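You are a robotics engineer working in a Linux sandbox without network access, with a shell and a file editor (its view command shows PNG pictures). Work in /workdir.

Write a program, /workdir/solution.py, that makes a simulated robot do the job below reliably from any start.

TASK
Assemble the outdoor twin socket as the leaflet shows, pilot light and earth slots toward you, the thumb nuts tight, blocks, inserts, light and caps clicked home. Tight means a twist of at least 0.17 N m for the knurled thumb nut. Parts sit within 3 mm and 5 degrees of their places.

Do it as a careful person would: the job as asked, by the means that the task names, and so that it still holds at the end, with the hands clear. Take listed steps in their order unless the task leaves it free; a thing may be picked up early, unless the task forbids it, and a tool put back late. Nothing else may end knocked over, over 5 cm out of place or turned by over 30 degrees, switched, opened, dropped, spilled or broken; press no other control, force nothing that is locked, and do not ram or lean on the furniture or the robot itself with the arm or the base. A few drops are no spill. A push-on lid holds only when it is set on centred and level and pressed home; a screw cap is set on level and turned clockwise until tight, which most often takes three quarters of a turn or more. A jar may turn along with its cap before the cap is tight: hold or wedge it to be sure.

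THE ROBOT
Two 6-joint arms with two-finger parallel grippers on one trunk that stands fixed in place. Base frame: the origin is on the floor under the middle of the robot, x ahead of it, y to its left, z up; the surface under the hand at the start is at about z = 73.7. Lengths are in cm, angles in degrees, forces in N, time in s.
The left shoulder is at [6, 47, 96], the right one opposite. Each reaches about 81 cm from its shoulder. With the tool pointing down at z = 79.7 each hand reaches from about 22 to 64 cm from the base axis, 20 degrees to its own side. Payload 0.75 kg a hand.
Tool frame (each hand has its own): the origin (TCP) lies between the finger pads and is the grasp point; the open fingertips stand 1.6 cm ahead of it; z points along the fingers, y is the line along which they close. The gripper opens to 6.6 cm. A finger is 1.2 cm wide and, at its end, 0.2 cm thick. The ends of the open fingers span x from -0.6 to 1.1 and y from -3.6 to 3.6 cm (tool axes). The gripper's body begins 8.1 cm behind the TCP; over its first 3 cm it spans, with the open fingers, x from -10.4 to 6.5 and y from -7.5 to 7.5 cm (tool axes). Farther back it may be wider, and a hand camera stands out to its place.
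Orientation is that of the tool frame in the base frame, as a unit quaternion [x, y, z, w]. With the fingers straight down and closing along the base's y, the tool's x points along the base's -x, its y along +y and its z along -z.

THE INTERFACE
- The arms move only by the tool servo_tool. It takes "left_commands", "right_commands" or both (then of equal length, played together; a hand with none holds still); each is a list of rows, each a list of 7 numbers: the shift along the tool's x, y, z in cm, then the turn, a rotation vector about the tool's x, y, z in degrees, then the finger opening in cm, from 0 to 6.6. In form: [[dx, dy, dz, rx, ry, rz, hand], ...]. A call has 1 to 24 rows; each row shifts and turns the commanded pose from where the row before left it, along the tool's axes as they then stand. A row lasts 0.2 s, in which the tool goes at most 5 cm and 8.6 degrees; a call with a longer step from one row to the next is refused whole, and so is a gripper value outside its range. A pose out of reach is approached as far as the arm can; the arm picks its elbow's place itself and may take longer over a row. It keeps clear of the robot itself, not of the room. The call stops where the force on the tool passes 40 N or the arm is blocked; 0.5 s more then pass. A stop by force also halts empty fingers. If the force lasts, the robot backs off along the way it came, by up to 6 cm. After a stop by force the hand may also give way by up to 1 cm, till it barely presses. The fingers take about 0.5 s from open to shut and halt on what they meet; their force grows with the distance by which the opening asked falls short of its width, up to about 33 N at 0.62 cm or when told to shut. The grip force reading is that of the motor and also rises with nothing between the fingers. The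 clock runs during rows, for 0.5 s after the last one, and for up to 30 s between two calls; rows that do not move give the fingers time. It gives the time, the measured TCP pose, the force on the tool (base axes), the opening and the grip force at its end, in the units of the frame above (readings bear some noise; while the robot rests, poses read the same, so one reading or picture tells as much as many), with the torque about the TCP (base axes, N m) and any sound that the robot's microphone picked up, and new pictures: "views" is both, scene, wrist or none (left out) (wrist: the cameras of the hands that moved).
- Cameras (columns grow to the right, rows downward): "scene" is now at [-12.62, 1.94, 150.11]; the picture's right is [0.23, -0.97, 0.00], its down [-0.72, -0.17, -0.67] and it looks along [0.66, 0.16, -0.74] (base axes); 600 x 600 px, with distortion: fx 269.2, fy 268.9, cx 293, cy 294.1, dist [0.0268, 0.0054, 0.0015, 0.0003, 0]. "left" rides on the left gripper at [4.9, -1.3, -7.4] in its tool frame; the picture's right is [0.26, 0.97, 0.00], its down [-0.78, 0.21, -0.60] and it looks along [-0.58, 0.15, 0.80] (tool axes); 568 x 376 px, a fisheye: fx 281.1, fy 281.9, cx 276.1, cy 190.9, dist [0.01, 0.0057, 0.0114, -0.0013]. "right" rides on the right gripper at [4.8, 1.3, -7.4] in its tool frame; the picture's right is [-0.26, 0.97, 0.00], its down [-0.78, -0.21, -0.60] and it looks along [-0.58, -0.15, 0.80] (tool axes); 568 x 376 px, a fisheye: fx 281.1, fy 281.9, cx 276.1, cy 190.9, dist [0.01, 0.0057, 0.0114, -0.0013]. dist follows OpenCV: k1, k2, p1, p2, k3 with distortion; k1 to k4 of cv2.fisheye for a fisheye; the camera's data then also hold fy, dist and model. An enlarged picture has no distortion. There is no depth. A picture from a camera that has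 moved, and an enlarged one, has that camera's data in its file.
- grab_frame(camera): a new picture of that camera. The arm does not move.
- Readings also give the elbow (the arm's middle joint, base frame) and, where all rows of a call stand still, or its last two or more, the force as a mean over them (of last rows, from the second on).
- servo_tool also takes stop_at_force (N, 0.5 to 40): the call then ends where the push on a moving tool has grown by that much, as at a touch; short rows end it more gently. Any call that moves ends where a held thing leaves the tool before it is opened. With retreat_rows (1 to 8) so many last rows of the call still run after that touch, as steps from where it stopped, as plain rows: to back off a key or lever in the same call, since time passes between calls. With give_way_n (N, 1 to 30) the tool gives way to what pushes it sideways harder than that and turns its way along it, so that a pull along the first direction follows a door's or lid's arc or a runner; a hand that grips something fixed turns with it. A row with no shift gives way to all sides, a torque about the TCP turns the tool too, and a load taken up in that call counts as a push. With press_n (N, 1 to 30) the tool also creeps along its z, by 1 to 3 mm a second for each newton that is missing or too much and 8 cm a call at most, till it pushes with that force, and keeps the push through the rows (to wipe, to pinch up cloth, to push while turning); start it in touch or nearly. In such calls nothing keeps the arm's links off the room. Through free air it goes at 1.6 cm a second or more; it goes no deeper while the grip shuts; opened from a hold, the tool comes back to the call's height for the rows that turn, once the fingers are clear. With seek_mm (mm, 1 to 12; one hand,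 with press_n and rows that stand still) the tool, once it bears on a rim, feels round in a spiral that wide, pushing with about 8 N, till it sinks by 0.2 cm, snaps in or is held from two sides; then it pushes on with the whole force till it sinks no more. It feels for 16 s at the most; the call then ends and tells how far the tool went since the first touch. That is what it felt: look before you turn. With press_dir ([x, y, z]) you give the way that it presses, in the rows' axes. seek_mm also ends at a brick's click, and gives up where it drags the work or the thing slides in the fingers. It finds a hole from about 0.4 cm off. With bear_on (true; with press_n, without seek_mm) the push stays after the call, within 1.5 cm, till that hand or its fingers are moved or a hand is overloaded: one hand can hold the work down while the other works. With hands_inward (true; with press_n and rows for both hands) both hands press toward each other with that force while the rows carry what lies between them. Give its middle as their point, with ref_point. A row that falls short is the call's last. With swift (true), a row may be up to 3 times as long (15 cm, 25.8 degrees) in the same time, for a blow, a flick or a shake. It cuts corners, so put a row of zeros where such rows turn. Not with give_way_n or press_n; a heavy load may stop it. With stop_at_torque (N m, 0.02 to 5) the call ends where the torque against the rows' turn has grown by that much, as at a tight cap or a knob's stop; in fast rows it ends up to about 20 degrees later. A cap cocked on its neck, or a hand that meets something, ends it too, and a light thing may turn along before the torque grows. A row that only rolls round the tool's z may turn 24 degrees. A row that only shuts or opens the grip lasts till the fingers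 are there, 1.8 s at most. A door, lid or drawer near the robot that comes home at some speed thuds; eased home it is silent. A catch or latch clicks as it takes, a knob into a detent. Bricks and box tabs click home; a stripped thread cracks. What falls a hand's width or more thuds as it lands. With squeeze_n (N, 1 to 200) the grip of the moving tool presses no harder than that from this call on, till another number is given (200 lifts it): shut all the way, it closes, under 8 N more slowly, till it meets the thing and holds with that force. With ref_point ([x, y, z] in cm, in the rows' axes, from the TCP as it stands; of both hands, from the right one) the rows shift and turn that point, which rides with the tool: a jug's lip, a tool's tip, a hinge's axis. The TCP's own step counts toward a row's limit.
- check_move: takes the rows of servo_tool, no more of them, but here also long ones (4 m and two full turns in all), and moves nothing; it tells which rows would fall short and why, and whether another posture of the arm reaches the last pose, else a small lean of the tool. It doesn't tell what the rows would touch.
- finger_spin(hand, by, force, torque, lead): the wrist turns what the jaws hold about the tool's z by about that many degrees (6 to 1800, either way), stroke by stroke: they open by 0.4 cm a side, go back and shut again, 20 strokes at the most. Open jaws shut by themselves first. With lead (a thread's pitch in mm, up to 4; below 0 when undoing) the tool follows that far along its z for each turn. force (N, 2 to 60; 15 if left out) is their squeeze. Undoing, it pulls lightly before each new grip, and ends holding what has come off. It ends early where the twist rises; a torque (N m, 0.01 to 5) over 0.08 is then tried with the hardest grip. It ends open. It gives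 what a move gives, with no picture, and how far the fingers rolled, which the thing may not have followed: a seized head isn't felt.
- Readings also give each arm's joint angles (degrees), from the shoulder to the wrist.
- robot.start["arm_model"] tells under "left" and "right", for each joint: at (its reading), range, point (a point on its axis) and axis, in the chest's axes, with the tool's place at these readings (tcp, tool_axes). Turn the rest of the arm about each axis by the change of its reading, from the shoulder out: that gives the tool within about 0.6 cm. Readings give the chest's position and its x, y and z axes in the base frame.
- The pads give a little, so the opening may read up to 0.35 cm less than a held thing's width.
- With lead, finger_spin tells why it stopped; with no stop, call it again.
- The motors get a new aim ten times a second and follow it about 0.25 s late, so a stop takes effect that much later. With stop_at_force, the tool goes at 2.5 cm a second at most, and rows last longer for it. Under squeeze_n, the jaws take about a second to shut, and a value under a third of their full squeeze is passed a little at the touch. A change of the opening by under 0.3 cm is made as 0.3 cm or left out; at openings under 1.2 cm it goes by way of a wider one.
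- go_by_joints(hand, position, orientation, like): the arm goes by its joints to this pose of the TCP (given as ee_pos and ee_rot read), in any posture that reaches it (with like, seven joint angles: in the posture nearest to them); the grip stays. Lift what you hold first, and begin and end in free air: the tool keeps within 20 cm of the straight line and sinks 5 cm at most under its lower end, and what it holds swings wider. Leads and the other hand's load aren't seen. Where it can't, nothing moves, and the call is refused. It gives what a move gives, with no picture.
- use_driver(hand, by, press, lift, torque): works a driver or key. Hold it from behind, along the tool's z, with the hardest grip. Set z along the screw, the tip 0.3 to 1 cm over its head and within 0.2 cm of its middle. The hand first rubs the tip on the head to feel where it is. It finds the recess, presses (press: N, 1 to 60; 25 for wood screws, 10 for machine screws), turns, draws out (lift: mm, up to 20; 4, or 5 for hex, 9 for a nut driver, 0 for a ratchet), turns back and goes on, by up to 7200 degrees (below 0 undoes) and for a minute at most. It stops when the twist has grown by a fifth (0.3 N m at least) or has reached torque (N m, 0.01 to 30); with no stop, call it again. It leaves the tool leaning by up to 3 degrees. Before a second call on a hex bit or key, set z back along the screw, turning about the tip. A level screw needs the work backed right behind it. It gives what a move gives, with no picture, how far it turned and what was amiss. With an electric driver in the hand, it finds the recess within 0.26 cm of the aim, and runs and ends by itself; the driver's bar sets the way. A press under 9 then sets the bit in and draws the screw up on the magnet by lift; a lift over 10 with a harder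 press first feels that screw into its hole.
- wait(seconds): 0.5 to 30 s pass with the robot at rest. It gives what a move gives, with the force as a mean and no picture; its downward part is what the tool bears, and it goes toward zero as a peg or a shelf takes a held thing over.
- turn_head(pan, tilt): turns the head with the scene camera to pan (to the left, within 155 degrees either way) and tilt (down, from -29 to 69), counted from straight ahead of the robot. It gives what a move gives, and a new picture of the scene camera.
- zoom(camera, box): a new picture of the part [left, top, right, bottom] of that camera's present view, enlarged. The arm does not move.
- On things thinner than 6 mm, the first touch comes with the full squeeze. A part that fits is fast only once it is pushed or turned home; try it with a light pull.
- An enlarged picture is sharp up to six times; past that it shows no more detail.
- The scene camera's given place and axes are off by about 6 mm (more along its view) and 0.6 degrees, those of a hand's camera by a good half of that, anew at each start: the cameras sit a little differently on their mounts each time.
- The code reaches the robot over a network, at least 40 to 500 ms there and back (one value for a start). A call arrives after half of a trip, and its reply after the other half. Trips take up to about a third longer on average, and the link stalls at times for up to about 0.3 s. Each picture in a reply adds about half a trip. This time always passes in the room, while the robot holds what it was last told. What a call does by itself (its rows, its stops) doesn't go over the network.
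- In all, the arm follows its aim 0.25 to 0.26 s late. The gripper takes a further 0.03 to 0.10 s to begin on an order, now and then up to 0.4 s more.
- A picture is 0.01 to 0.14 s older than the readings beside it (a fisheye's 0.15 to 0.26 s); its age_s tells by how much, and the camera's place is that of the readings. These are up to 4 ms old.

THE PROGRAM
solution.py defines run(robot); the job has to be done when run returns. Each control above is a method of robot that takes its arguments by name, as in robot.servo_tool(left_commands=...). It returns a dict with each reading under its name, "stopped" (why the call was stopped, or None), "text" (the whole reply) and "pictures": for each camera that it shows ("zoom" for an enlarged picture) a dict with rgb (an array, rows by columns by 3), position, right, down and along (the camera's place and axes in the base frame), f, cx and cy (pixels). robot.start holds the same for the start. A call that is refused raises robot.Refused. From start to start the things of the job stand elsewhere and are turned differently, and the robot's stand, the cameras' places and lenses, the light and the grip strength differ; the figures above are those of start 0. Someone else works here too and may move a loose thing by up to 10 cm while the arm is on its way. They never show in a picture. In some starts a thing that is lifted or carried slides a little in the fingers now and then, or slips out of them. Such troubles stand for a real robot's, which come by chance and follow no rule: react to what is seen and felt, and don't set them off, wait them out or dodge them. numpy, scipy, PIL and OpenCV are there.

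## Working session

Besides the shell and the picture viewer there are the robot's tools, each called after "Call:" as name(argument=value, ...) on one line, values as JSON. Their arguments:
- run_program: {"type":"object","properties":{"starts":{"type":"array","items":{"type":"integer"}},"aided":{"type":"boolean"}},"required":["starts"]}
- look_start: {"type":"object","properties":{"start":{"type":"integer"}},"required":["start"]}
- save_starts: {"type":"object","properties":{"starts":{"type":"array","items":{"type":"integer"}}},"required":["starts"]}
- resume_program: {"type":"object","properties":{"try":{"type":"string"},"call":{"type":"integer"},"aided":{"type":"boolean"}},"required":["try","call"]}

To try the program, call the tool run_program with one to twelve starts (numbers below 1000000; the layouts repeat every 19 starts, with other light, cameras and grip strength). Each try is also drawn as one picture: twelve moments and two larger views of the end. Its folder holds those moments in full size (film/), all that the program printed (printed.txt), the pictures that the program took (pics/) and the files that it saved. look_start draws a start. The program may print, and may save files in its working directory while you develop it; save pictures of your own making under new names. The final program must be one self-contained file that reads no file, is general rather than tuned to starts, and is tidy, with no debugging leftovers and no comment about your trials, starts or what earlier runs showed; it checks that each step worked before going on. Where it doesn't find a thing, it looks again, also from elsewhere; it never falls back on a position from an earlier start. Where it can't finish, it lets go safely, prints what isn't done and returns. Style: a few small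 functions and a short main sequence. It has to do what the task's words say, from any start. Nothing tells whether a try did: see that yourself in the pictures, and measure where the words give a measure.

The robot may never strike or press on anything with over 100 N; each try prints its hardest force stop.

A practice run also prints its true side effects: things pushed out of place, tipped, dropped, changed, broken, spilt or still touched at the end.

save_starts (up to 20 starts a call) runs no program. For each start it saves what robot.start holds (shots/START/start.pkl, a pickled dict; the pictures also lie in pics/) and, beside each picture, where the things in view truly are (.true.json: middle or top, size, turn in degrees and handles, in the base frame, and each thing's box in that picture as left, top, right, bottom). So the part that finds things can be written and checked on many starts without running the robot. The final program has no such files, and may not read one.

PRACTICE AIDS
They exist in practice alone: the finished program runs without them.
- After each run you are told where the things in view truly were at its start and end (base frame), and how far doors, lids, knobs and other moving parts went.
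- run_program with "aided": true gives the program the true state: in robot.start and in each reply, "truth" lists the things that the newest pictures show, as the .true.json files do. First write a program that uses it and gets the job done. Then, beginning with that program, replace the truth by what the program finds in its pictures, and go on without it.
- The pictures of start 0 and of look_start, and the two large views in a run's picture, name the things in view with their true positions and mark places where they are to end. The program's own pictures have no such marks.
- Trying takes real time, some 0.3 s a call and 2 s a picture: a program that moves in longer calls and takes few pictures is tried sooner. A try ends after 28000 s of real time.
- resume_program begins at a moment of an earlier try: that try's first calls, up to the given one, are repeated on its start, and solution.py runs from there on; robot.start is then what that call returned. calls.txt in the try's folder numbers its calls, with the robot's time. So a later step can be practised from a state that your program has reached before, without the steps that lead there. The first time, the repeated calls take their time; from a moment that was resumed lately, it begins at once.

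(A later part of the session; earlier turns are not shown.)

```bash
cd /workdir && cat src/g_plan.py
```

```text
# ---------------------------------------------------------------- planning

PLAY = 1.      # how much wider than a part the fingers open
REGRASP = 2.5      # the cost of putting a part down and taking it anew
EASY = 6.      # the highest cost of a pose within a stroke
PLACES = np.array([(x, y, 0.) for x in range(-16, 11) for y in range(-32, 15)])
Plan = collections.namedtuple('Plan', 'arm index tool span poses costs')


class Relief:
    """Heights of all that stands on the bench, widened by several margins."""
    CELL, CORNER, CELLS = .15, np.array([-40, -70]), np.array([560, 930])

    def __init__(self, things):
        heights = np.full(self.CELLS, TABLE, np.float32)
        for shape, pose in things:
            for corners, planes in zip(shape.corners, shape.solids):
                cells, planes = self.cells(carry(pose, corners)), planes @ inv(pose)
                patch = tuple(slice(c.min(), c.max() + 1) for c in cells)
                outside = (np.moveaxis(np.mgrid[patch], 0, -1) * self.CELL + self.CORNER) @ planes[:, :2].T + planes[:, 3]
                up = planes[:, 2] > .02
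                top = (-outside[..., up] / planes[up, 2]).min(-1)
                inside = (outside + top[..., None] * planes[:, 2]).max(-1) < .03
                heights[patch] = np.maximum(heights[patch], np.where(inside, top, TABLE))
        self.maps = [heights]
        for size in (3, 5, 7, 11, 15):
            self.maps.append(cv2.dilate(self.maps[-1], cv2.getStructuringElement(cv2.MORPH_ELLIPSE, (size, size))))

    def cells(self, points):
        return tuple(np.moveaxis(np.clip((points[..., :2] - self.CORNER) / self.CELL + .5, 0, self.CELLS - 1).astype(int), -1, 0))

    def room(self, points, margins):
        """For each margin, the least height of these points over what lies under and beside them."""
        cells = self.cells(points)
        return np.stack([(points[..., 2] - self.maps[k][cells]).min(-1) for k in margins], -1)

    def crowding(self, arm, tools, opening):
        """The cost of having the hand at these poses: infinite where it would touch something, and higher if it is blind."""
        fingers, body = hand_points(arm.side, round(min(opening, OPEN), 1))
        cost = (self.room(carry(tools, body), (2, 3, 4)) < (.5, .8, 1.3)) @ (99, 3., 1.)
        free = cost < 99
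        cost[free] += (self.room(carry(tools[free], fingers), (1, 2, 3)) < (.05, .12, .12)) @ (99, 2.5, .8)
        cost[free] += 2.5 * (self.room(carry(tools[free], np.linspace(arm.mount[:3, 3], TIP, 15)[:-3]), [2])[:, 0] < 0)
        return np.where(cost < 99, cost, np.inf)


def strain(joints):
    """The cost of postures: infinite out of range, and rising toward the ends of it."""
    _, shoulder, elbow, forearm, pitch, roll = np.moveaxis(joints, -1, 0)
    spare = np.stack([68.5 - shoulder, 1.5 * (elbow - 39.3), 100 - abs(forearm), pitch - 15, 118 - pitch, 166 - abs(roll)], -1)
    return np.where(spare.min(-1) > 0, ((15 - spare).clip(0) ** 2).sum(-1) / 90 + (forearm / 45) ** 2 + (roll / 200) ** 2, np.inf)


def above(tool, height):
    """The tool drawn back upward, in the plane of its fingers."""
    raised = tool.copy()
    raised[..., :3, 3] += height * unit(Z - tool[..., 2, 1:2] * tool[..., :3, 1])
    return raised


def hold_costs(arm, relief, tools, widths, wanted=True):
    """The cost of closing or opening the fingers at each of these tool poses."""
    cost = np.full(tools.shape[:-2], np.inf)
    fair = wanted & (tools[..., 2, 2] < -.45) & (abs(tools[..., 2, 1]) < .42)
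    poses = tools[fair]
    cost[fair] = (strain(arm.joints_at(poses)) + 3 * (1 + poses[:, 2, 2]) + 4 * abs(poses[:, 2, 1])
                  + 1.5 * (1 + poses[:, 2, :3] @ arm.mount[:3, 2]))
    for width in np.unique(widths):
        some = np.isfinite(cost) & (widths == width)
        cost[some] += relief.crowding(arm, tools[some], width + PLAY)
    return cost


def askew(part, tools, widths, lift, slide, lean, yaw):
    """These grasps raised, slid along, leant sideways and turned about the fingertips, and which of them still bite."""
    tips, along = carry(tools, [TIP]), unit(np.cross(tools[:, :3, 1], Z))
    skew = twist(np.c_[0 * along, lean * along + yaw * Z])
    skew[:, :3, 3] = (tips - carry(skew, tips))[:, 0] + lift * Z + slide * along
    pads = [[TIP + (x, 0, -.25) + a * np.outer(widths / 2 - .3, Y) for x in (-.4, .4)] for a in SIGNS]
    pads = carry(inv(part.pose) @ shift(.15 * Z) @ skew @ tools, np.array(pads)[..., None, :])[..., 0, :]
    return skew @ tools, (part.kind.shape.distance(pads) < 0).any(1).all(0)


@functools.cache
def makeshifts(kind):
    """Ways to come askew at a part, the cheapest first: cost, change of the span, lift, slide, lean and yaw."""
    ways = itertools.product((0, -.4), np.array([0, .08, .17, .3]) * kind.height, np.linspace(-.5, .5, 5) * kind.radius,
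                             (0, -7, 7, -14, 14, -20, 20), (0, 7) if len(kind.grasps) > 1000 else range(-36, 37, 9))
    return sorted((2 - 12 * narrow + 3 * lift + 10 * abs(slide) / kind.radius + (lean / 9) ** 2 + abs(yaw) / 15,
                   narrow + .3 * (abs(yaw) // 9), lift, slide, lean, yaw) for narrow, lift, slide, lean, yaw in ways)


def takes(arms, relief, part):
    """For each arm and grasp: the cost of taking the part so, the tool's pose and the width that the fingers must span.

    Where the part is hard to get at, the hand may come askew and set it straight by closing."""
    straight, widths = part.pose @ part.kind.grasps, part.kind.widths
    costs = np.array([hold_costs(arm, relief, straight, widths) for arm in arms])
    tools, spans = np.array([straight] * 2), np.array([widths] * 2)
    for extra, wider, *way in makeshifts(part.kind):
        if costs.min() < extra + 2.5:
            break
        others, bites = askew(part, straight, widths, *way)
        for k, arm in enumerate(arms):
            cost = extra + hold_costs(arm, relief, others, widths + wider, bites & ((abs(way[3]) < 10) | (widths == widths.min())))
            gain = np.isfinite(hold_costs(arm, relief, above(others, 1.2), widths + wider, cost < costs[k]))
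            costs[k, gain], tools[k, gain], spans[k, gain] = cost[gain], others[gain], widths[gain] + wider
    for k, arm in enumerate(arms):
        costs[k] += sum(1.5 * (norm(tools[k] - tool, axis=(1, 2)) < 1) for tool in arm.tried)
    return costs, tools, spans


def stroke_lengths(arm, tools, costs):
    """For tool poses all round a nut: how many easy ones follow each of them clockwise before the wrist's stop."""
    roll = arm.joints_at(tools)[..., 5]
    easy = (costs < EASY) & (abs(roll - np.roll(roll, -1, 0)) < 90)
    return np.cumprod([np.roll(easy, k, 0) for k in range(1, len(costs))], 0).sum(0)


def goal_costs(arm, relief, kind, goals):
    """The cost of each grasp at each goal: the shoulder needs room to press, and a nut room to be turned."""
    tools = goals[:, None] @ kind.grasps
    costs = hold_costs(arm, relief, tools, kind.widths)
    if kind is NUT and goals[0, 2, 3] > BOX_TOP:
        return costs + 50 / (stroke_lengths(arm, tools, costs) + 1)
    return costs + (arm.joints_at(tools)[..., 1] - 60).clip(0) ** 2 / 6


def reaches(arms):
    """How far each place on the mat is from each shoulder."""
    return np.array([norm((PLACES - carry(arm.base, [SHOULDER[arm.side]]))[:, :2], axis=1) for arm in arms])


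def free_poses(relief, kind, attitudes, penalties):
    """The part in these attitudes at bare places on the mat: the best place for each row of penalties."""
    space = cv2.distanceTransform((abs(relief.maps[0]) < .1).astype(np.uint8), cv2.DIST_L2, 5) * relief.CELL
    worth, poses = np.minimum(space[relief.cells(PLACES)] - kind.radius, 3.), []
    for penalty in penalties:
        if worth.max() > .3:
            place = PLACES[np.argmax(worth - penalty - 99 * (worth <= .3))]
            worth[norm(PLACES - place, axis=1) < 5] = 0
            poses.append(laid(kind, attitudes, place))
    return np.reshape(poses, (-1, 4, 4))


def stops_for(arms, relief, kind):
    """Poses in which a part can be put down to be taken anew, by the other arm or by the same."""
    left, right = awkward = abs(reaches(arms) - 45) / 4
    return free_poses(relief, kind, kind.stops, [*[awkward.max(0)] * 3, left / 2, right / 2, right / 2])


def plan_moves(arms, relief, part, goals):
    """The cheapest way to one of the goals, with stops on the mat where no single grasp will do.

    Gives the first arm and grasp, all poses where it may put the part (goals first) and the cost by way of each."""
    kind = part.kind
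    poses, left = goals, norm((goals - part.pose)[:, :3, 3], axis=1) / 8
    first, tools, spans = takes(arms, relief, part)
    costs = [goal_costs(arm, relief, kind, goals) for arm in arms]
    onward = lambda: [(cost + left[:, None]).min(0) for cost in costs]
    if np.min(np.add(first, onward())) > np.min(first) + np.min(costs) + REGRASP:
        stops = stops_for(arms, relief, kind)
        poses, left = np.r_[goals, stops], np.r_[left, np.full(len(stops), np.inf)]
        costs = [np.r_[cost, hold_costs(arm, relief, stops[:, None] @ kind.grasps, kind.widths)] for arm, cost in zip(arms, costs)]
        for _ in range(3):
            left = np.minimum(left, REGRASP + np.min([(cost + rest).min(1) for cost, rest in zip(costs, onward())], 0))
    total = np.add(first, onward())
    if not np.isfinite(total.min()):
        raise Setback('no grasp takes it to its place')
    which, index = np.unravel_index(total.argmin(), total.shape)
    log('plan', arms[which].side, 'cost %.1f take %.1f' % (total.min(), first[which][index]), 'w', kind.widths[index], 'tilt %d' % angle(-Z, tools[which][index][:3, 2]), 'skew', untwist(inv(part.pose @ kind.grasps[index]) @ tools[which][index])[3:].round(), arms[which].joints_at(tools[which][index]).round())  # DEV
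    return Plan(arms[which], index, inv(part.pose) @ tools[which][index], spans[which][index], poses, costs[which][:, index] + left)


def viewpoints(arm, relief, point, distance):
    """Tool poses that show this point to the hand's camera, their costs and the directions of view."""
    bearing = np.degrees(np.arctan2(*(point - carry(arm.base, [SHOULDER[arm.side]])[0])[1::-1]))
    side, tilt, roll, farther = np.mgrid[-60:61:30, -15:56:10, -150:151:30, :3].reshape(4, -1)
    gaze = arm.mount[:3, :3] @ unit(np.array([0, -.15, 1]))
    tools = (shift(point) @ turn(Z, bearing + side) @ turn(Y, -tilt) @ turn(Z, roll - side) @ DOWN
             @ shift(-arm.mount[:3, 3]) @ twist(np.outer(distance + 5 * farther, [*-gaze, 0, 0, 0])))
    directions = tools[:, :3, :3] @ gaze
    clear = relief.room(carry(tools, np.vstack(hand_points(arm.side, OPEN))), [4])[:, 0] > 2
    hidden = relief.room(point - directions[:, None] * np.arange(2, 12)[:, None], [3])[:, 0] < 0
    costs = strain(arm.joints_at(tools)) + 30 * (directions[:, 2] + .84) ** 2 + 6 * hidden + 3.5 * farther
    return tools, np.where(clear, costs, np.inf), directions


def travel(arm, relief, joints, load=np.zeros((0, 3))):
    """Goes to these joint angles, with the shoulder raised as far as the things on the way need."""
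    points = np.vstack([*hand_points(arm.side, round(arm.width, 1)), load])
    path = np.linspace(arm.joints, joints, 3 + int((abs(joints - arm.joints) / (3.5, 4, 5, 8, 8, 12)).max()))
    poses = np.array([arm.pose_at(q) for q in path])
    room = relief.room(carry(poses, points), [5])[:, 0]
    lift = (2.5 - room).clip(0)
    if norm(carry(poses, points) - carry(poses[0], points), axis=2).max() < 1.5:
        lift *= 0
    lift = np.maximum(lift, np.maximum(np.r_[lift[1:], 0], np.r_[0, lift[:-1]]))
    lift = np.minimum(np.maximum.accumulate(lift), np.maximum.accumulate(lift[::-1])[::-1])
    poses[:, 2, 3] += lift
    if lift[0] > .5:
        arm.slide(poses[0], .35)
    arm.move(arm.joints_at(poses[1:]))
    if lift[-1] > 0:
        arm.slide(arm.pose_at(joints))
```

```bash
cd /workdir && cat src/h_bench.py
```

```text
# ---------------------------------------------------------------- the bench

KIT = {PANEL: 1, GASKET: 1, **dict.fromkeys(BLOCKS.values(), 1), NUT: 4, CAP: 2, INSERT: 2, LIGHT: 1, GROMMET: 2}
AHEAD = (48, 0, 75)      # the middle of what the hands reach, in the base frame
NOOKS = [(11, -5, 0), (11, 6, 0)]      # what the box hides from the head
EVERYWHERE = [None, *NOOKS, *((x, y, 0) for y in (-16, -29, -42, -3, 10, 23, 36) for x in (-14, -1, 12))]


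class Part:
    def __init__(self, kind, pose):
        self.kind, self.pose = kind, pose
        self.fitted = self.clicked = self.dropped = False

    @property
    def middle(self):
        return middle_of(self.kind, self.pose)

    @property
    def foot(self):
        return foot_of(self.kind, self.pose)

    @property
    def at_box(self):
        return (abs(self.middle[:2]) < (5.4, 9)).all()


class Bench:
    """The robot and what it knows of the things before it."""

    def __init__(self, robot):
        self.robot, self.parts, self.refuted, self.hold, self.box = robot, [], [], None, np.eye(4)
        self.arms = [Arm(robot, side) for side in ('left', 'right')]
        self.gazes = itertools.cycle([(0, 52), (20, 48), (-20, 48), (0, 40)])
        self.head = self.jig = self.leaflet = None

    def head_view(self, point, radius):
        picture = enlarge(self.robot, 'scene', carry(inv(self.head) @ self.jig, [point])[0], radius)
        return View(picture, inv(self.jig) @ picture_pose(picture))

    def find_jig(self):
        """Tries the box at each large blue patch, and then fits the whole jig and the leaflet."""
        for arm in self.arms:
            arm.move([arm.rest])
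        pan, tilt = next(self.gazes)
        self.head, self.jig = picture_pose(self.robot.turn_head(pan=pan, tilt=tilt)['pictures']['scene']), shift(AHEAD)
        view = self.head_view((0, 0, 0), 52)
        _, _, sizes, middles = cv2.connectedComponentsWithStats(view.likeness(PANEL.colour).astype(np.uint8))
        guesses = view.on_plane(middles[np.argsort(-sizes[:, 4])[1:5]], 3) - 3 * Z
        fits = [self.head_view(at + 3 * Z, 16).locate(BOX, shift(at), doubt([1.5, 1.5, 1.5, .6, .6, 7]), 4000) for at in guesses]
        box = max(fits, key=lambda fit: fit.score)
        if box.match < .55:
            raise Setback('the box is not to be seen')
        self.jig = self.jig @ view.locate(BOX_ON_JIG, box.pose, 9 * inv(box.info) + doubt([.1] * 6)).pose
        self.leaflet = find_leaflet(self.head_view((20, -10, 0), 36))
        level = shift(self.jig[:3, 3]) @ turn(Z, untwist(self.jig)[5])
        for arm in self.arms:
            arm.set_base(inv(level))
        self.parts = []
        log('jig', untwist(self.jig), box.match, 'leaflet', untwist(self.leaflet))  # DEV

    def things(self, *but):
        return [*((p.kind.shape, p.pose) for p in self.parts if p not in but), (BOX, self.box),
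                (JIG, np.eye(4)), (BACK, np.eye(4)), (LEAFLET, self.leaflet), *((BODY, arm.base) for arm in self.arms)]

    def relief(self, but=None):
        return Relief(self.things(but))

    def explained(self, view, but=None):
        for thing in self.things(but):
            view.explain(*thing)
        return view

    def missing(self, kind):
        return KIT[kind] - sum(part.kind is kind for part in self.parts)

    def loose(self, kind=None):
        return [part for part in self.parts if not part.fitted and kind in (None, part.kind)]

    def collect(self, views, places, radius):
        """Adds the missing parts that these views show round these places."""
        sights = [(min(views, key=lambda v: abs(v.project([at]) / v.size - .5).max()), at, radius) for at in np.array(places, float)]
        for kind in filter(self.missing, KIT):
            for fit in spot(kind, sights, self.missing(kind) + 2, 3):
                part = Part(kind, fit.pose)
                apart = all(shape.distance(carry(inv(pose), [part.middle]))[0] > .2 for shape, pose in self.things())
                doubts = sum(other.kind is kind and same_place(kind, other.pose, part.pose) for other in self.refuted)
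                if self.missing(kind) and apart and fit.score > (.15 if kind.colour[2] else .28) + .05 * doubts ** 2:
                    self.parts.append(part)
                    log('found', kind.name, part.middle, 'tilt %d score %.2f' % (angle(fit.pose[:3, 2], Z), fit.score))  # DEV
                    for view in views:
                        view.explain(kind.shape, fit.pose)

    def survey(self):
        """Looks for the missing parts from the head."""
        self.use(None)
        view = self.head_view((0, 0, 0), 52)
        view.covers = [(part.kind.shape, part.pose, 0) for part in self.parts]
        self.jig = self.jig @ view.locate(BOX_ON_JIG, np.eye(4), doubt([.5, .5, .02, .02, .02, 1])).pose
        views = [self.explained(self.head_view((x, y, 0), 19)) for x in (-9, 11) for y in (-34, -12, 10, 30)]
        self.collect(views, [(x, y, 0) for x in (-14, 0, 14) for y in range(-41, 40, 14)], 7.5)

    def peer(self, place):
        """Looks for the missing parts round a place with a hand's camera."""
        places = np.array([(*place[:2], z) for z in levels(*place + ring(3, n=4))])
        for _, view in itertools.islice(self.close_ups(places[-1], 21, 12), 1):
            self.collect([self.explained(view)], places, 8.)
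            snap('peer', view, [(p.kind.shape, p.pose) for p in self.loose()], place)  # DEV

    def search(self, kinds, places):
        """Looks at these places in turn (None: from the head) while a part of these kinds is missing."""
        for place in places:
            if any(map(self.missing, kinds)):
                self.survey() if place is None else self.peer(place)

    def lose(self, part):
        """Looks for a part that is not where it should be, first round that place."""
        self.parts.remove(part)
        self.search([part.kind], [part.middle])
        self.refuted.append(part)
        self.search([part.kind], EVERYWHERE)

    def seems_gone(self, part):
        self.use(None)
        view = self.head_view(part.middle, 15)
        view.covers = [(shape, pose, .1) for shape, pose in self.things(part) if shape is not JIG]
        fit = view.locate(part.kind.shape, part.pose, leeway(part.kind, part.pose, (.5, .5, .1, .5, .5, 3)), 600)
        return fit.count > 40 and weigh(view, part.kind, fit).score < .1

    def take_stock(self):
        """Checks from the head that the loose parts lie where they did, and looks for those that do not."""
        for part in [part for part in self.loose() if not part.at_box and (part.dropped or self.seems_gone(part))]:
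            log('GONE', part.kind.name, part.middle, part.dropped)  # DEV
            self.lose(part)

    def confirm(self, part):
        if part.dropped or not self.examine(part):
            self.lose(part)
            raise Setback('it is not where it was')

    def nearest(self, kind, goal):
        if not self.loose(kind):
            self.refuted.clear()
            self.search([kind], EVERYWHERE)
        if not self.loose(kind):
            raise Setback('it is not to be seen')
        return min(self.loose(kind), key=lambda part: norm(part.middle - goal[:3, 3]))

    def use(self, arm):
        """Sends the other arm out of the way."""
        for other in self.arms:
            if other is not arm and not other.resting:
                travel(other, self.relief(), other.rest)

    def tip(self, change):
        """Takes note that the box has tipped onto one of its stops, or off it again."""
        change = change if angle((change @ self.box)[:3, 2], Z) > 2.5 else inv(self.box)
        self.box = change @ self.box
        for part in self.parts:
            if part.at_box or part.fitted:
                part.pose = change @ part.pose
        raise Setback('the box has tipped')

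    def sight_box(self, arm, view, drift=1.):
        """Calibrates the arm on the box and what is fitted to it, if this view shows them well."""
        shape, play = Shape(BOX.step).add(BOX, self.box), doubt(drift * np.array([.06, .06, .04, 0, 0, .2]))
        for part in self.parts:
            if part.fitted:
                shape.add(part.kind.shape, part.pose)
        fit = view.locate(shape, np.eye(4), view.cov + 4 * play + doubt([.05] * 3 + [.25] * 3, view.pose))
        shoved = view.locate(shape, np.eye(4), view.cov + doubt([.6, .6, .4, 2, 4, 2]), 3000)
        if drift and shoved.count > 100 and shoved.match > max(fit.match + .1, .55):
            log('SHOVED', fit.match, shoved.match, untwist(shoved.pose))  # DEV
            if angle(shoved.pose[:3, 2], Z) > (1.5 if angle(self.box[:3, 2], Z) > 1 else 3):
                self.tip(shoved.pose)
            fit, play = shoved, doubt([.6, .6, .05, 0, 0, 2])
        snap('box', view, [(shape, fit.pose)], fit.match, fit.count, untwist(fit.pose))  # DEV
        if fit.match > .4 and fit.count > 30:
            for each in self.arms:
                each.cov[:6, :6] += play
            arm.learn(view, fit, view.joints, .4 * drift)
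            change = arm.camera_at(view.joints)[0] @ inv(view.pose)
            for other in self.arms:
                if fit is shoved and other is not arm:
                    other.base = change @ other.base
            view.pose, view.covers = change @ view.pose, [(shape, change @ pose, grow) for shape, pose, grow in view.covers]

    def calibrate(self, arm):
        """Shows the box and its own fingers to the hand's camera, in postures as unlike as can be."""
        self.use(arm)
        relief = self.relief()
        tools, costs, _ = viewpoints(arm, relief, 6 * Z, 20)
        postures = arm.joints_at(tools[costs < costs.min() + 3])
        chosen = [postures[postures[:, 5].argmin()]]
        for _ in range(5):
            chosen.append(postures[norm((postures[:, None] - chosen) * (0, 0, 0, 1, 1, .4), axis=2).min(1).argmax()])
        for k, joints in enumerate(sorted(chosen, key=lambda q: q[5])):
            arm.opening = OPEN if k % 2 else 3.
            travel(arm, relief, joints)
            arm.grip(arm.opening)
            view = arm.look(3 * Z, 14)
            fingers, tool = fingers_shape(round(arm.width, 2)), view.covers.pop()[1]
            fit = view.locate(fingers, tool, doubt([.05] * 6) + adjoint(arm.mount) @ arm.cov[12:, 12:] @ adjoint(arm.mount).T)
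            snap('fingers', view, [(fingers, fit.pose)], fit.match, untwist(inv(tool) @ fit.pose))  # DEV
            arm.learn(view, fit, None)
            view.covers.append((fingers, fit.pose, .12))
            self.sight_box(arm, view, drift=0)
        log('calibrated', arm.side, untwist(inv(arm.base)), arm.offsets, untwist(inv(arm.given_mount) @ arm.mount))  # DEV

    def close_ups(self, point, distance, radius):
        """Yields the arm that sees this point best and its view of it, from another side each time."""
        relief = self.relief()
        options = [(arm, *viewpoints(arm, relief, point, distance)) for arm in self.arms]
        arm, tools, costs, directions = min(options, key=lambda o: np.sort(o[2])[:60].clip(0, 20).mean() + .7 * o[0].resting)
        self.use(arm)
        costs += RNG.uniform(0, .3, len(costs))
        while np.isfinite(costs.min()):
            best = np.argmin(costs + abs(arm.joints_at(tools) - arm.joints).max(1) / 200)
            costs += 32 * (directions @ directions[best] - .75).clip(0)
            arm.opening = OPEN
            travel(arm, relief, arm.joints_at(tools[best]))
            yield arm, arm.look(point, radius)

    def examine(self, part):
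        """Finds out just how a part lies, from several sides if one leaves it unclear."""
        kind, ways = part.kind, []
        for least, (_, view) in zip((.1, .18, .26), self.close_ups(part.middle, 12 + kind.radius * 1.5, kind.field)):
            self.explained(view, part)
            if ways:
                fits = [seat_fit(view, kind, way.pose) for way in ways]
                ways = [fit._replace(score=fit.score + way.score) for fit, way in zip(fits, ways)]
            else:
                known = seat_fit(view, kind, part.pose)
                ways = [known._replace(score=known.score + .02), *spot(kind, [(view, part.foot, 2.)], 1, 7)]
                best = max(ways, key=lambda way: way.score)
                ways += [seat_fit(view, kind, pose) for pose in best.pose @ kind.lookalikes if best.match < .72]
            ways.sort(key=lambda way: -way.score)
            ways = [way for k, way in enumerate(ways) if not any(same_attitude(kind, way.pose, w.pose, 20) for w in ways[:k])]
            snap('examine', view, [(kind.shape, w.pose) for w in ways[:1]], kind.name, 'tilt %d' % angle(ways[0].pose[:3, 2], Z), np.array([(w.score, w.match) for w in ways[:3]]).ravel())  # DEV
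            if ways[0].score < least:
                ways = []
                continue
            part.pose = ways[0].pose
            if len(ways) == 1 or ways[0].score > ways[1].score + .05:
                break
        return bool(ways)

    def inspect(self, arm, part, step):
        """How a part sits in its seat, as a twist from its goal; None if it is not there."""
        kind, view = part.kind, arm.look(middle_of(part.kind, step.goal), max(8, part.kind.radius + 2))
        view.covers.append((kind.shape, part.pose, .2))
        self.sight_box(arm, view)
        view.covers[1:] = [(shape, pose, -.05) for shape, pose in self.things(part)]
        guesses = [part.pose, *(shift(share * step.entry * Z) @ step.goal for share in (0, .3, .6))]
        fit = max((view.locate(kind.shape, guess, doubt([.1, .1, .2, 2, 2, 2]), 600) for guess in guesses), key=lambda f: f.proof)
        off = min(untwist(inv(step.goal) @ fit.pose @ kind.twins), key=norm)
        snap('inspect', view, [(kind.shape, fit.pose)], kind.name, fit.match, fit.count, weigh(view, kind, fit).score, off)  # DEV
        if fit.match > .45 and (part.clicked or kind is NUT or weigh(view, kind, fit).score > .21):
            part.pose, part.dropped = fit.pose, False
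            if norm(off[:2]) < .4 and norm(off[3:5]) < 9 and off[2] < step.entry:
                return off
```

```bash
cd /workdir && cat src/i_act.py src/j_nut.py
```

```text
# ---------------------------------------------------------------- handling

DIP = .6 * np.eye(6)[1]      # a small nod of the shoulder


def settle(arm, tool, point, within):
    """Brings the tool to a pose until this point of it is near enough to its place."""
    for k, slack in enumerate((1, 1, 1.2, 1.4, 1.6, 2, 2)):
        miss = (carry(arm.pose, [point]) - carry(tool, [point]))[0]
        log('      settle', miss, arm.joints - arm.joints_at(tool))  # DEV
        if norm(miss / within) < slack:
            return
        if k and norm(miss) > 1 and miss[2] > 0:
            break
        arm.slide(tool, trust=TRUST * (slack < 1.5))
    raise Blocked('the hand does not get there')


def bear_down(arm, point, force):
    """Commands that make this point of the tool push with that force."""
    slope = (adjoint(shift(-point)) @ forward(arm.side, arm.joints + arm.offsets)[1])[:3]
    torques = np.degrees(force @ arm.pose[:3, :3] @ slope)
    return arm.joints + torques / STIFFNESS + FRICTION * np.clip(torques / 50, -1, 1)


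def press(arm, box, point, most):
    """Presses ever harder, leaning toward the middle of the box, until something clicks."""
    way, newtons = box[:3, :3] @ unit(-Z - .04 * X * carry(inv(box) @ arm.pose, [point])[0]), 6
    while newtons < 1.5 * most:
        arm.play([bear_down(arm, point, newtons * way)] * 4, .3)
        log('   push', newtons, carry(arm.pose, [point])[0], arm.force, arm.width)  # DEV
        if arm.clicked or norm(arm.force) > most:
            break
        newtons += 5 if norm(arm.force) < 27 else 2.5
    arm.play([bear_down(arm, point, 2 * way)] * 2, .3)
    log('   eased', carry(arm.pose, [point])[0], arm.force, arm.torque)  # DEV


def reach_for(bench, part, plan):
    """Brings the open fingers round a part, with a last look at it on the way."""
    arm, kind = plan.arm, part.kind
    arm.tried.append(part.pose @ plan.tool)
    bench.use(arm)
    arm.opening = min(plan.span + PLAY, OPEN)
    travel(arm, bench.relief(), arm.joints_at(above(part.pose @ plan.tool, 3.5)))
    view = bench.explained(arm.look(part.middle, kind.field), part)
    fit = view.locate(kind.shape, part.pose, leeway(kind, part.pose, (.35, .35, .2, .5, .5, 3)), 600)
    snap('pick', view, [(kind.shape, fit.pose)], fit.match, fit.count, untwist(inv(part.pose) @ fit.pose))  # DEV
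    if fit.count > 30:
        if fit.match < .45:
            raise Setback('it is not where it was')
        part.pose = fit.pose
    settle(arm, above(part.pose @ plan.tool, 1.6), TIP, (.3, .3, .6))
    settle(arm, part.pose @ plan.tool, TIP, (.25, .25, .2))


class Hold:
    """A part in a hand, from the moment that the fingers close on it."""

    def __init__(self, bench, part, plan):
        arm, straight = plan.arm, part.kind.grasps[plan.index]
        self.bench, self.arm, self.part, self.origin, self.width = bench, arm, part, part.pose, part.kind.widths[plan.index]
        off = untwist(shift(-TIP) @ inv(part.pose @ straight) @ arm.pose @ shift(TIP)) * (1, 0, 1, 0, 1, 0)
        self.first_grasp = self.grasp = straight @ shift(TIP) @ twist(off) @ shift(-TIP)
        self.spots = []      # where the hand has tried to put it down
        bench.hold, self.seated, arm.clicked = self, False, False
        arm.grip(0)
        log('gripped', arm.width, 'of', self.width, 'force', arm.reply[arm.side + '_grip_force'], 'off', off)  # DEV
        if self.has_it():
            arm.slide(above(part.pose @ plan.tool, 2.5))
        self.check()

    def has_it(self):
        return abs(self.arm.width - self.width + .1) < min(.5, .4 * self.width)

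    def check(self, at_box=False):
        """Makes sure that the part is in the fingers, and sees how it sits there."""
        arm, kind = self.arm, self.part.kind
        if not self.has_it():
            raise Setback('it is not in the fingers')
        view = arm.look(middle_of(kind, arm.pose @ inv(self.grasp)), max(kind.field - .5, 6.5 * at_box))
        tool, play = view.covers[0][1], np.array((.12, .05, .12, 1.2, 2.5, 1.2))
        view.covers[1:] = [(BOX, self.bench.box, .15)]
        fit, slid = (view.locate(kind.shape, tool @ inv(self.grasp), doubt(play * wider, self.grasp @ shift(TIP)), 1000)
                     for wider in (1, (4, 1, 4, 1, 4, 2) if at_box else 4))
        fit = better(fit, [slid], .12)
        snap('held', view, [(kind.shape, fit.pose)], fit.match, untwist(shift(-TIP) @ inv(tool) @ fit.pose @ self.grasp @ shift(TIP)), 'n', fit.count, 'w', arm.width, 'SLID' * (fit is slid))  # DEV
        if len(view.visible(kind.shape, tool @ inv(self.grasp))[0]) > 35:
            if fit.match < .35:
                raise Setback('it has slipped')
            self.grasp = inv(fit.pose) @ tool
        if at_box:
            view.covers[1:] = [(kind.shape, tool @ inv(self.grasp), .1)]
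            self.bench.sight_box(arm, view)
        self.part.pose = arm.pose @ inv(self.grasp)

    def costs_at(self, poses):
        return hold_costs(self.arm, self.bench.relief(self.part), above(poses @ self.grasp, .3), np.array([self.width - .3]))

    def carry_over(self, pose):
        load = carry(inv(self.grasp), self.part.kind.points)
        travel(self.arm, self.bench.relief(self.part), self.arm.joints_at(pose @ self.grasp), load)

    def miss(self, goal):
        return (self.arm.pose @ inv(self.grasp) - goal)[:3, 3]

    def let_go(self):
        arm = self.arm
        self.part.pose, self.bench.hold = arm.pose @ inv(self.grasp), None
        arm.release(max(self.width, arm.width) + PLAY)
        self.part.clicked = arm.clicked

    def put_down(self, pose):
        self.spots.append(pose)
        self.carry_over(shift(2 * Z) @ pose)
        self.check()
        settle(self.arm, shift(.7 * Z) @ pose @ self.grasp, TIP, (.5, .5, .4))
        self.arm.slide(shift(-.25 * Z) @ pose @ self.grasp, .2, trust=0)
        log('put', self.miss(pose))  # DEV
        if self.miss(pose)[2] > .6:
            raise Blocked('something lies in the way')
        self.let_go()

    def aim(self, pose):
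        """Joint angles that give the part this place and heading, with waist and elbow left as they stand."""
        arm, used, kept = self.arm, [1, 3, 4, 5], [0, 1, 2, 5]
        slope = adjoint(self.grasp) @ forward(arm.side, arm.joints + arm.offsets)[1]
        joints = arm.joints.copy()
        joints[used] += np.linalg.solve(slope[np.ix_(kept, used)], untwist(self.grasp @ inv(arm.pose) @ pose)[kept])
        return joints

    def hover(self, mouth):
        self.check(at_box=True)
        settle(self.arm, mouth @ shift(.7 * Z) @ self.grasp, inv(self.grasp)[:3, 3], (.2, .2, .35))

    def lower(self, mouth):
        """Lowers the part onto its seat by the shoulder alone, which keeps its aim best."""
        self.arm.move(self.aim(mouth) + np.outer((-.4, .3, 1), DIP), .5, TRUST * (FRICTION < .2))
        log('   peck', self.miss(mouth), untwist(inv(mouth) @ self.arm.pose @ inv(self.grasp))[3:], self.arm.force)  # DEV

    def peck(self, mouth):
        """Lowers the part, and lifts it again unless it has sunk in."""
        self.lower(mouth)
        if self.miss(mouth)[2] < -.25:
            self.check(at_box=True)
            feet = carry(inv(mouth) @ self.part.pose, self.part.kind.points * (1, 1, 0))
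            log('   seen', untwist(inv(mouth) @ self.part.pose), feet[:, 2].max())  # DEV
            self.seated = feet[:, 2].max() < -.2
        if not self.seated:
            self.arm.move([self.aim(mouth) - DIP], .5)
        return self.seated

    def insert(self, goal, entry):
        """Finds the seat by touch and lowers the part into it."""
        mouth = goal @ shift(entry * Z)
        self.carry_over(shift(2 * Z) @ mouth)
        for _ in range(6):
            self.hover(mouth)
            if angle(self.grasp[:3, 2], self.first_grasp[:3, 2]) > 8 and np.isinf(self.costs_at(goal[None])[0]):
                raise Setback('it has turned in the fingers')
            if any(self.peck(mouth) for _ in range(4)):
                return self.arm.slide(shift(-.3 * Z) @ goal @ self.grasp, .1, trust=0)
        raise Setback('it does not go in')


# ---------------------------------------------------------------- the thumb nuts

TIGHT = .22      # N m: the twist that is asked for, and the wrist's own friction


def swing(arm, tools, pace, torque):
    """Carries the hand through these poses; tells whether the twist against it grew by that torque or the fingers slipped."""
    try:
        arm.play(arm.lead(arm.joints_at(tools)), pace, stop_at_torque=torque)
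    except Setback as why:
        if 'torque' not in str(why) and 'left the tool' not in str(why):
            raise
        return True
    return False


def set_on(hold, mouth, within):
    """Lowers a nut onto its stud. Unless it sits in the middle, it is turned back out of the thread and lifted again."""
    hold.lower(mouth)
    hold.seated = True
    hold.check(at_box=True)
    off = untwist(inv(mouth) @ hold.part.pose)
    log('   seen', off, tlog('nut'))  # DEV
    if norm(off[:2]) > within or off[2] > .25:
        hold.arm.move(hold.aim(mouth @ turn(Z, 8)) + np.outer((1, 1, -1), DIP), .5)
        hold.seated = False
    return hold.seated


def start_nut(hold, goal, entry):
    """Sets a nut on its stud and gives it the first turn."""
    arm, mouth = hold.arm, goal @ shift(entry * Z)
    hold.carry_over(shift(2 * Z) @ mouth)
    for _ in range(4):
        hold.hover(mouth)
        if any(set_on(hold, mouth, within) for within in (.15, .18, .2, .2)):
            length = stroke_lengths(arm, goal @ HEADINGS @ hold.grasp, hold.costs_at(goal @ HEADINGS))[0]
            arc = turn(Z, -np.arange(0, 15 * length + 1, 10))
            swing(arm, shift((hold.miss(mouth)[2] - .3) * Z) @ mouth @ arc @ hold.grasp, .9, .2)
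            log('first stroke', len(arc) * 10, untwist(inv(goal) @ arm.pose @ inv(hold.grasp)), arm.force, arm.torque)  # DEV
            return
    raise Setback('it does not go on')


def longest_stroke(bench, part, goal):
    """The arm that can circle farthest round a nut, and its tool poses in clockwise order."""
    relief, grasps = bench.relief(part), NUT.grasps[:len(NUT.grasps) // 12]
    tools = (goal @ HEADINGS)[:, None] @ grasps
    costs = np.array([hold_costs(arm, relief, tools, np.array([3.])) for arm in bench.arms])
    lengths = np.array([stroke_lengths(arm, tools, cost) for arm, cost in zip(bench.arms, costs)])
    best = which, first, index = np.unravel_index((lengths - costs / 2).argmax(), costs.shape)
    if lengths[best] < 2:
        raise Setback('the fingers do not get at it')
    return bench.arms[which], goal @ turn(Z, 15 * (first - np.arange(lengths[best] + 1))) @ grasps[index]


def wring(arm, tools):
    """Turns a seated nut on in small steps until it is well tight or the fingers slide off; gives the greatest twist felt."""
    twists = []
    for tool in tools:
        slid = swing(arm, tool[None], .5, 1.)
        twists.append(arm.torque[2])
        if slid or twists[-1] > 1.3 * TIGHT:
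            break
    log('  wring', np.array(twists), arm.width)  # DEV
    return max(twists)


def tighten(bench, part, step):
    """Turns a nut stroke by stroke, with the hand circling round the stud, until it is tight."""
    arm, arc = longest_stroke(bench, part, step.goal)
    log('arc', arm.side, len(arc) * 15 - 15, 'tilt', angle(arc[0][:3, 2], -Z), arm.joints_at(arc[[0, -1]]).round().ravel())  # DEV
    bench.use(arm)
    arm.opening, seated = 4., False
    travel(arm, bench.relief(), arm.joints_at(above(arc[0], 2.5)))
    for _ in range(4 + 200 // (len(arc) - 1)):
        off = bench.inspect(arm, part, step)
        log('  truth', tlog('nut'))  # DEV
        if off is None:
            raise Setback('it is not on its stud')
        tools = above(arc, max(off[2], -.1))
        settle(arm, tools[0], TIP, (.3, .3, .25))
        arm.grip(0)
        tight = seated and wring(arm, tools[1:6]) > TIGHT and off[2] < .25
        seated = not seated and (swing(arm, above(tools[1:], -.05), 1.3, .13) or arm.torque[2] > .17)
        log('  stroke', seated, tight, untwist(inv(step.goal) @ arm.pose @ inv(tools[0]) @ step.goal), arm.force, arm.torque, arm.width)  # DEV
        back = above(tools[norm(tools - arm.pose, axis=(1, 2)).argmin()::-1], .8)
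        if arm.width < 1.5:      # the fingers have shut beside the nut, and would shove it as they open
            arm.slide(above(arm.pose, 1.5))
        arm.grip(4.)
        if tight:
            return arm.slide(above(back[0], 2.5))
        arm.move(arm.joints_at(np.r_[back, tools[:1]]), 1.3)
    raise Setback('it does not get tight')
```

```bash
cd /workdir && cat src/k_main.py
```

```text
# ---------------------------------------------------------------- the job

def fetch(bench, part, goals):
    """Takes a part so that it can go to one of the goals; gives the hold and that goal."""
    for _ in range(5):
        bench.confirm(part)
        plan = plan_moves(bench.arms, bench.relief(part), part, goals)
        reach_for(bench, part, plan)
        hold = Hold(bench, part, plan)
        best = np.argmin(plan.costs + hold.costs_at(plan.poses).clip(0, 12) / 2)
        log('place', best, len(goals), plan.costs[best], untwist(plan.poses[best]), hold.arm.joints_at(plan.poses[best] @ hold.grasp).round())  # DEV
        if best < len(goals):
            return hold, goals[best]
        hold.put_down(plan.poses[best])
    raise Setback('no grasp takes it to its place')


def set_aside(bench, part):
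    """Moves a part to a near place where one arm gets at it well, off the patch that both arms share."""
    far = reaches(bench.arms)
    penalties = (far - 59).clip(0) / 2 + norm(PLACES - part.middle, axis=1) / 8 + 2 * (far.max(0) < 62)
    goals = free_poses(bench.relief(), part.kind, HEADINGS @ part.kind.stops[0], [*penalties] * 2)
    if not len(goals):
        raise Setback('there is no room for it')
    hold, pose = fetch(bench, part, goals)
    hold.put_down(pose)


def take_cost(bench, part, steps_done=(), without=()):
    things = bench.things(part, *without) + [(step.kind.shape, step.goal) for step in steps_done]
    return takes(bench.arms, Relief(things), part)[0].min()


def make_room(bench, part):
    """Sets aside a neighbour if the hands hardly get at a part for it."""
    near = [other for other in bench.loose() if other.kind.radius < 5 and norm(other.middle - part.middle) < 9]
    if take_cost(bench, part) > take_cost(bench, part, without=near) + 7:
        easiest = min(near, key=lambda other: take_cost(bench, other) + norm(other.middle - part.middle))
        log('make room', easiest.kind.name, easiest.middle)  # DEV
        if easiest is not part:
            set_aside(bench, easiest)


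def get_rid_of(bench, hold):
    """Puts down what is in the fingers and not yet in its seat, if it can where it lay before; tells whether that came off."""
    part, arm = hold.part, hold.arm
    with contextlib.suppress(*TROUBLE):
        poses = np.r_[[hold.origin], stops_for(bench.arms, bench.relief(part), part.kind)]
        for _ in range(3 * (hold.has_it() and not hold.seated)):
            costs = hold.costs_at(poses) + sum(20 * (norm((poses - spot)[:, :2, 3], axis=1) < 6) for spot in hold.spots)
            costs[0] -= 3
            with contextlib.suppress(Blocked):
                arm.slide(shift(3 * Z) @ arm.pose)
                hold.put_down(poses[costs.argmin()])
                return True
    with contextlib.suppress(*TROUBLE):
        hold.let_go()
    return False


def recover(bench):
    """After a setback: frees and lifts the hands, and sees what has moved."""
    if bench.hold:
        part = bench.hold.part
        part.dropped, bench.hold = not get_rid_of(bench, bench.hold), None
    for arm in bench.arms:
        with contextlib.suppress(*TROUBLE):
            if not arm.resting:
                arm.grip(max(arm.opening, arm.width + PLAY * (arm.opening == 0)))
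                arm.slide(above(arm.pose, 3))
    with contextlib.suppress(*TROUBLE):
        bench.take_stock()


def clear_the_back(bench):
    """Brings forward the parts that are hard to get at, or will be as the socket grows."""
    for _ in range(8):
        threatened = {}
        for part in bench.loose():
            if norm(part.middle) < 20 and part.middle[0] > 0:
                last = max(k for k, step in enumerate(STEPS) if step.kind is part.kind)
                if take_cost(bench, part, STEPS[:last]) > 5:
                    threatened[part] = take_cost(bench, part)
        log('threatened', [(p.kind.name, p.middle, round(c, 1)) for p, c in threatened.items()])  # DEV
        if np.isinf(min(threatened.values(), default=np.inf)):
            return
        try:
            set_aside(bench, min(threatened, key=threatened.get))
        except Setback:
            log('SETBACK', traceback.format_exc().split(':')[-1].strip())  # DEV
            recover(bench)


def go_over(bench, ways, opening):
    """Brings a hand over the easiest of these poses of the fingertips; gives that arm and its tool pose."""
    relief, tools = bench.relief(), ways.reshape(-1, 4, 4) @ DOWN @ shift(-TIP)
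    costs = np.array([hold_costs(arm, relief, tools, np.array([opening - PLAY])) for arm in bench.arms])
    which, best = np.unravel_index(costs.argmin(), costs.shape)
    arm, tool = bench.arms[which], tools[best]
    if np.isinf(costs.min()):
        raise Setback('the fingers do not get at it')
    log('go over', costs.min(1))  # DEV
    bench.use(arm)
    arm.opening, arm.clicked = opening, False
    travel(arm, relief, arm.joints_at(above(tool, 2)))
    return arm, tool


def push_home(bench, part, most):
    """Presses on the top of a seated part with the fingertips; gives the arm."""
    kind = part.kind
    spots = carry(part.pose, kind.height * Z[None] if kind.radius < 5 else rect(4.65, 5.6, min(kind.height, PLATE)))
    ways = turn(Z, np.arange(0, 360, 20))[:, None, None] @ turn(Y, np.arange(0, 46, 5))[:, None] @ HEADINGS[::2]
    arm, tool = go_over(bench, shift(spots[spots[:, 2].argmax()] + .9 * Z) @ ways, .6)
    bench.sight_box(arm, arm.look(part.middle, 8))
    settle(arm, tool, TIP, (.15, .15, .3))
    arm.slide(above(tool, -.9), .1, trust=0)
    press(arm, bench.box, TIP, most)
    arm.slide(above(tool, 3))
    arm.grip(OPEN)
    part.clicked = arm.clicked
    return arm


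def bring(bench, part, step):
    """Takes a loose part to its seat and presses it in; gives the arm."""
    make_room(bench, part)
    hold, goal = fetch(bench, part, step.goal @ part.kind.twins)
    if part.kind is NUT:
        start_nut(hold, goal, step.entry)
    else:
        hold.insert(goal, step.entry)
        press(hold.arm, bench.box, inv(hold.grasp)[:3, 3] if step.clicks else TIP, 29 if step.clicks else 10)
    hold.let_go()
    return hold.arm


def finish(bench, arm, part, step):
    """Makes sure that a seated part is home: tight, clicked or level. What bears three hard pushes has clicked unheard."""
    for pushes in range(4):
        off = bench.inspect(arm, part, step)
        if off is None:
            raise Setback('it is not in its seat')
        if part.kind is NUT:
            return tighten(bench, part, step)
        if part.clicked and step.clicks or pushes >= 3 * step.clicks and off[2] < .25 and norm(off[3:5]) < 4:
            return
        arm = push_home(bench, part, 34 if step.clicks else 14)
    raise Setback('it does not go home')


def carry_out(bench, listed):
    """Does one step of the leaflet, from where an earlier attempt has left the part."""
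    step = listed._replace(goal=bench.box @ listed.goal)
    part, arm = bench.nearest(step.kind, step.goal), None
    if part.at_box:
        for looker, _ in itertools.islice(bench.close_ups(part.middle, 13 + step.kind.radius, 8), 1):
            arm = None if bench.inspect(looker, part, step) is None else looker
    finish(bench, arm or bring(bench, part, step), part, step)
    part.pose, part.fitted = step.goal, True


def too_far(bench):
    """Whether the arms hardly get down to one of the seats in the box."""
    for k, step in enumerate(STEPS[:len(SEATS)]):
        relief = Relief(bench.things() + [(done.kind.shape, done.goal) for done in STEPS[:k]])
        log('seat costs', [goal_costs(arm, relief, step.kind, step.goal[None]).min().round(1) for arm in bench.arms])  # DEV
        if all(goal_costs(arm, relief, step.kind, step.goal[None]).min() > 7 for arm in bench.arms):
            return True
    return False


def draw_nearer(bench):
    """Takes the mat by one of the box's end stops and draws it about 3 cm toward the robot."""
    ways = turn(X, np.arange(-60, 61, 4))[:, None] @ turn(Z, [90, 270])
    arm, tool = go_over(bench, np.array([shift(0, a * 9.3, .3) @ ways for a in SIGNS]), 6.)
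    bench.sight_box(arm, arm.look(carry(tool, [TIP])[0], 10))
    settle(arm, tool, TIP, (.25, .25, .2))
    arm.grip(0)
    if abs(arm.width - 5) > .4:
        raise Setback('the fingers have missed the stop')
    with contextlib.suppress(Setback):
        arm.slide(shift(-5 * X) @ tool, .1, trust=0)
    log('drawn', (arm.pose - tool)[:3, 3], arm.force)  # DEV
    arm.release(6.)
    bench.use(None)


def get_bearings(bench):
    """Finds the parts that the head sees, and calibrates the arms."""
    bench.survey()
    for arm in bench.arms:
        bench.calibrate(arm)


def prepare(bench):
    """Finds the other parts, and makes sure that all stay within reach."""
    bench.search(KIT, EVERYWHERE[1:])
    clear_the_back(bench)


def persist(bench, action, *details):
    """Does something, trying anew after setbacks; tells whether it is done."""
    for arm in bench.arms:
        arm.tried.clear()
    for _ in range(10):
        try:
            action(bench, *details)
            return True
        except TROUBLE as why:
            log('SETBACK', why, '' if isinstance(why, Setback) else traceback.format_exc())  # DEV
            trouble = why
            recover(bench)
    print(f'Giving up: {trouble}.')
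    return False


def get_ready(bench):
    actions = [Bench.find_jig, get_bearings]
    if not all(persist(bench, action) for action in actions):
        return False
    return all(persist(bench, action) for action in [draw_nearer, *actions] * too_far(bench) + [prepare])


def run(robot):
    bench = Bench(robot)
    ready = get_ready(bench)
    left = list(itertools.dropwhile(lambda step: ready and persist(bench, carry_out, step), STEPS))
    persist(bench, Bench.use, None)
    print('Not done: ' + ', '.join(step.kind.name for step in left) if left else 'The socket is assembled.')
```

```bash
cd /workdir && ls runs | tail -16 && cat dev/lg.sh && R=$(ls runs | grep '^025' | grep 110); dev/lg.sh $R 'found|SETBACK|GONE|STEP|threat|heard' | cut -c1-170
```

```text
024_start61
024_start70
024_start95
024_start97
025_start104
025_start105
025_start106
025_start107
025_start109
025_start110
025_start111
025_start112
025_start113
026_start105
027_start105
028_start105
#!/bin/bash
# lg.sh run pattern
sed -E "s/ *>> (left|right) joints allow a turn about the tool's z of: \[[^]]*\]( \|)?//" runs/$1/log.txt | grep -vE '^\[[0-9]+ [0-9]+\] *$' | grep -E "${2:-.}" | grep -vE "${3:-^$}" | sed -E 's/ +/ /g; s/\[ /[/g; s/ \]/]/g' | cut -c1-200
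[18 10] found panel [5.05 24.03 2.23] tilt 0 score 0.42
[18 10] found gasket [-10.03 24.01 1.43] tilt 0 score 0.49
[18 10] found red block [-17.62 -33.13 0.81] tilt 90 score 0.40
[18 10] found blue block [-14.48 -23.15 0.81] tilt 90 score 0.40
[18 10] found green block [-18.32 -18.1 0.8] tilt 90 score 0.35
[18 10] found nut [0.06 -31.07 0.64] tilt 0 score 0.49
[18 10] found nut [-18.19 -12.21 0.63] tilt 0 score 0.48
[18 10] found nut [-9.16 -34.67 0.63] tilt 0 score 0.45
[18 10] found nut [-2.52 -36.45 0.] tilt 89 score 0.16
[18 10] found cap [-11.87 1.41 1.28] tilt 0 score 0.47
[18 10] found cap [8.64 -31.61 1.24] tilt 0 score 0.46
[18 10] found insert [7.24 -20.35 1.7] tilt 0 score 0.54
[18 10] found insert [-3.05 -38.24 1.01] tilt 20 score 0.42
[18 10] found light [-3.51 -31.25 0.81] tilt 89 score 0.29
[18 10] found grommet [-5.38 -21.63 1.56] tilt 0 score 0.43
[18 10] found grommet [15.32 -17.35 0.52] tilt 0 score 0.39
[57 139] threatened []
[111 236] >> heard: snap
[116 243] STEP 0 True
[164 339] >> heard: snap
[169 346] STEP 1 True
[216 437] >> heard: snap
[221 443] STEP 2 True
[272 538] STEP 3 True
[298 589] STEP 4 True
[325 643] STEP 5 True
[349 694] STEP 6 True
[425 909] STEP 7 True
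[551 1207] STEP 8 True
[558 1223] SETBACK it is not where it was 
[569 1234] GONE nut [-6.2 -35.98 0.08] False
[581 1250] found nut [-11.35 -27.14 0.64] tilt 0 score 0.50
[581 1250] GONE nut [-2.52 -36.45 0.] False
[595 1285] found nut [9.25 -8.57 0.58] tilt 0 score 0.47
[635 1376] >> heard: thud | stopped in row 6 (left hand): the held thing left the tool; the commanded pose is now the measured one
[635 1376] SETBACK stopped in row 6 (left hand): the held thing left the tool; the commanded pose is now the measured one 
[655 1408] found nut [-3.97 7.88 8.97] tilt 9 score 0.15
[655 1408] SETBACK it is not where it was 
[677 1447] SETBACK it is not where it was 
[688 1459] GONE nut [-4.73 9.3 8.39] False
[702 1480] found nut [-6.19 -3.63 0.65] tilt 0 score 0.48
[836 1807] STEP 9 True
[913 1998] STEP 10 True
[934 2037] >> heard: snap
[939 2044] STEP 11 True
[981 2136] >> heard: snap
[986 2142] STEP 12 True
[1060 2270] SETBACK it does not go in 
[1113 2363] >> heard: snap
[1118 2370] STEP 13 True
[1141 2417] >> heard: snap
[1146 2424] STEP 14 True
[1169 2470] >> heard: snap
[1174 2478] STEP 15 True
```

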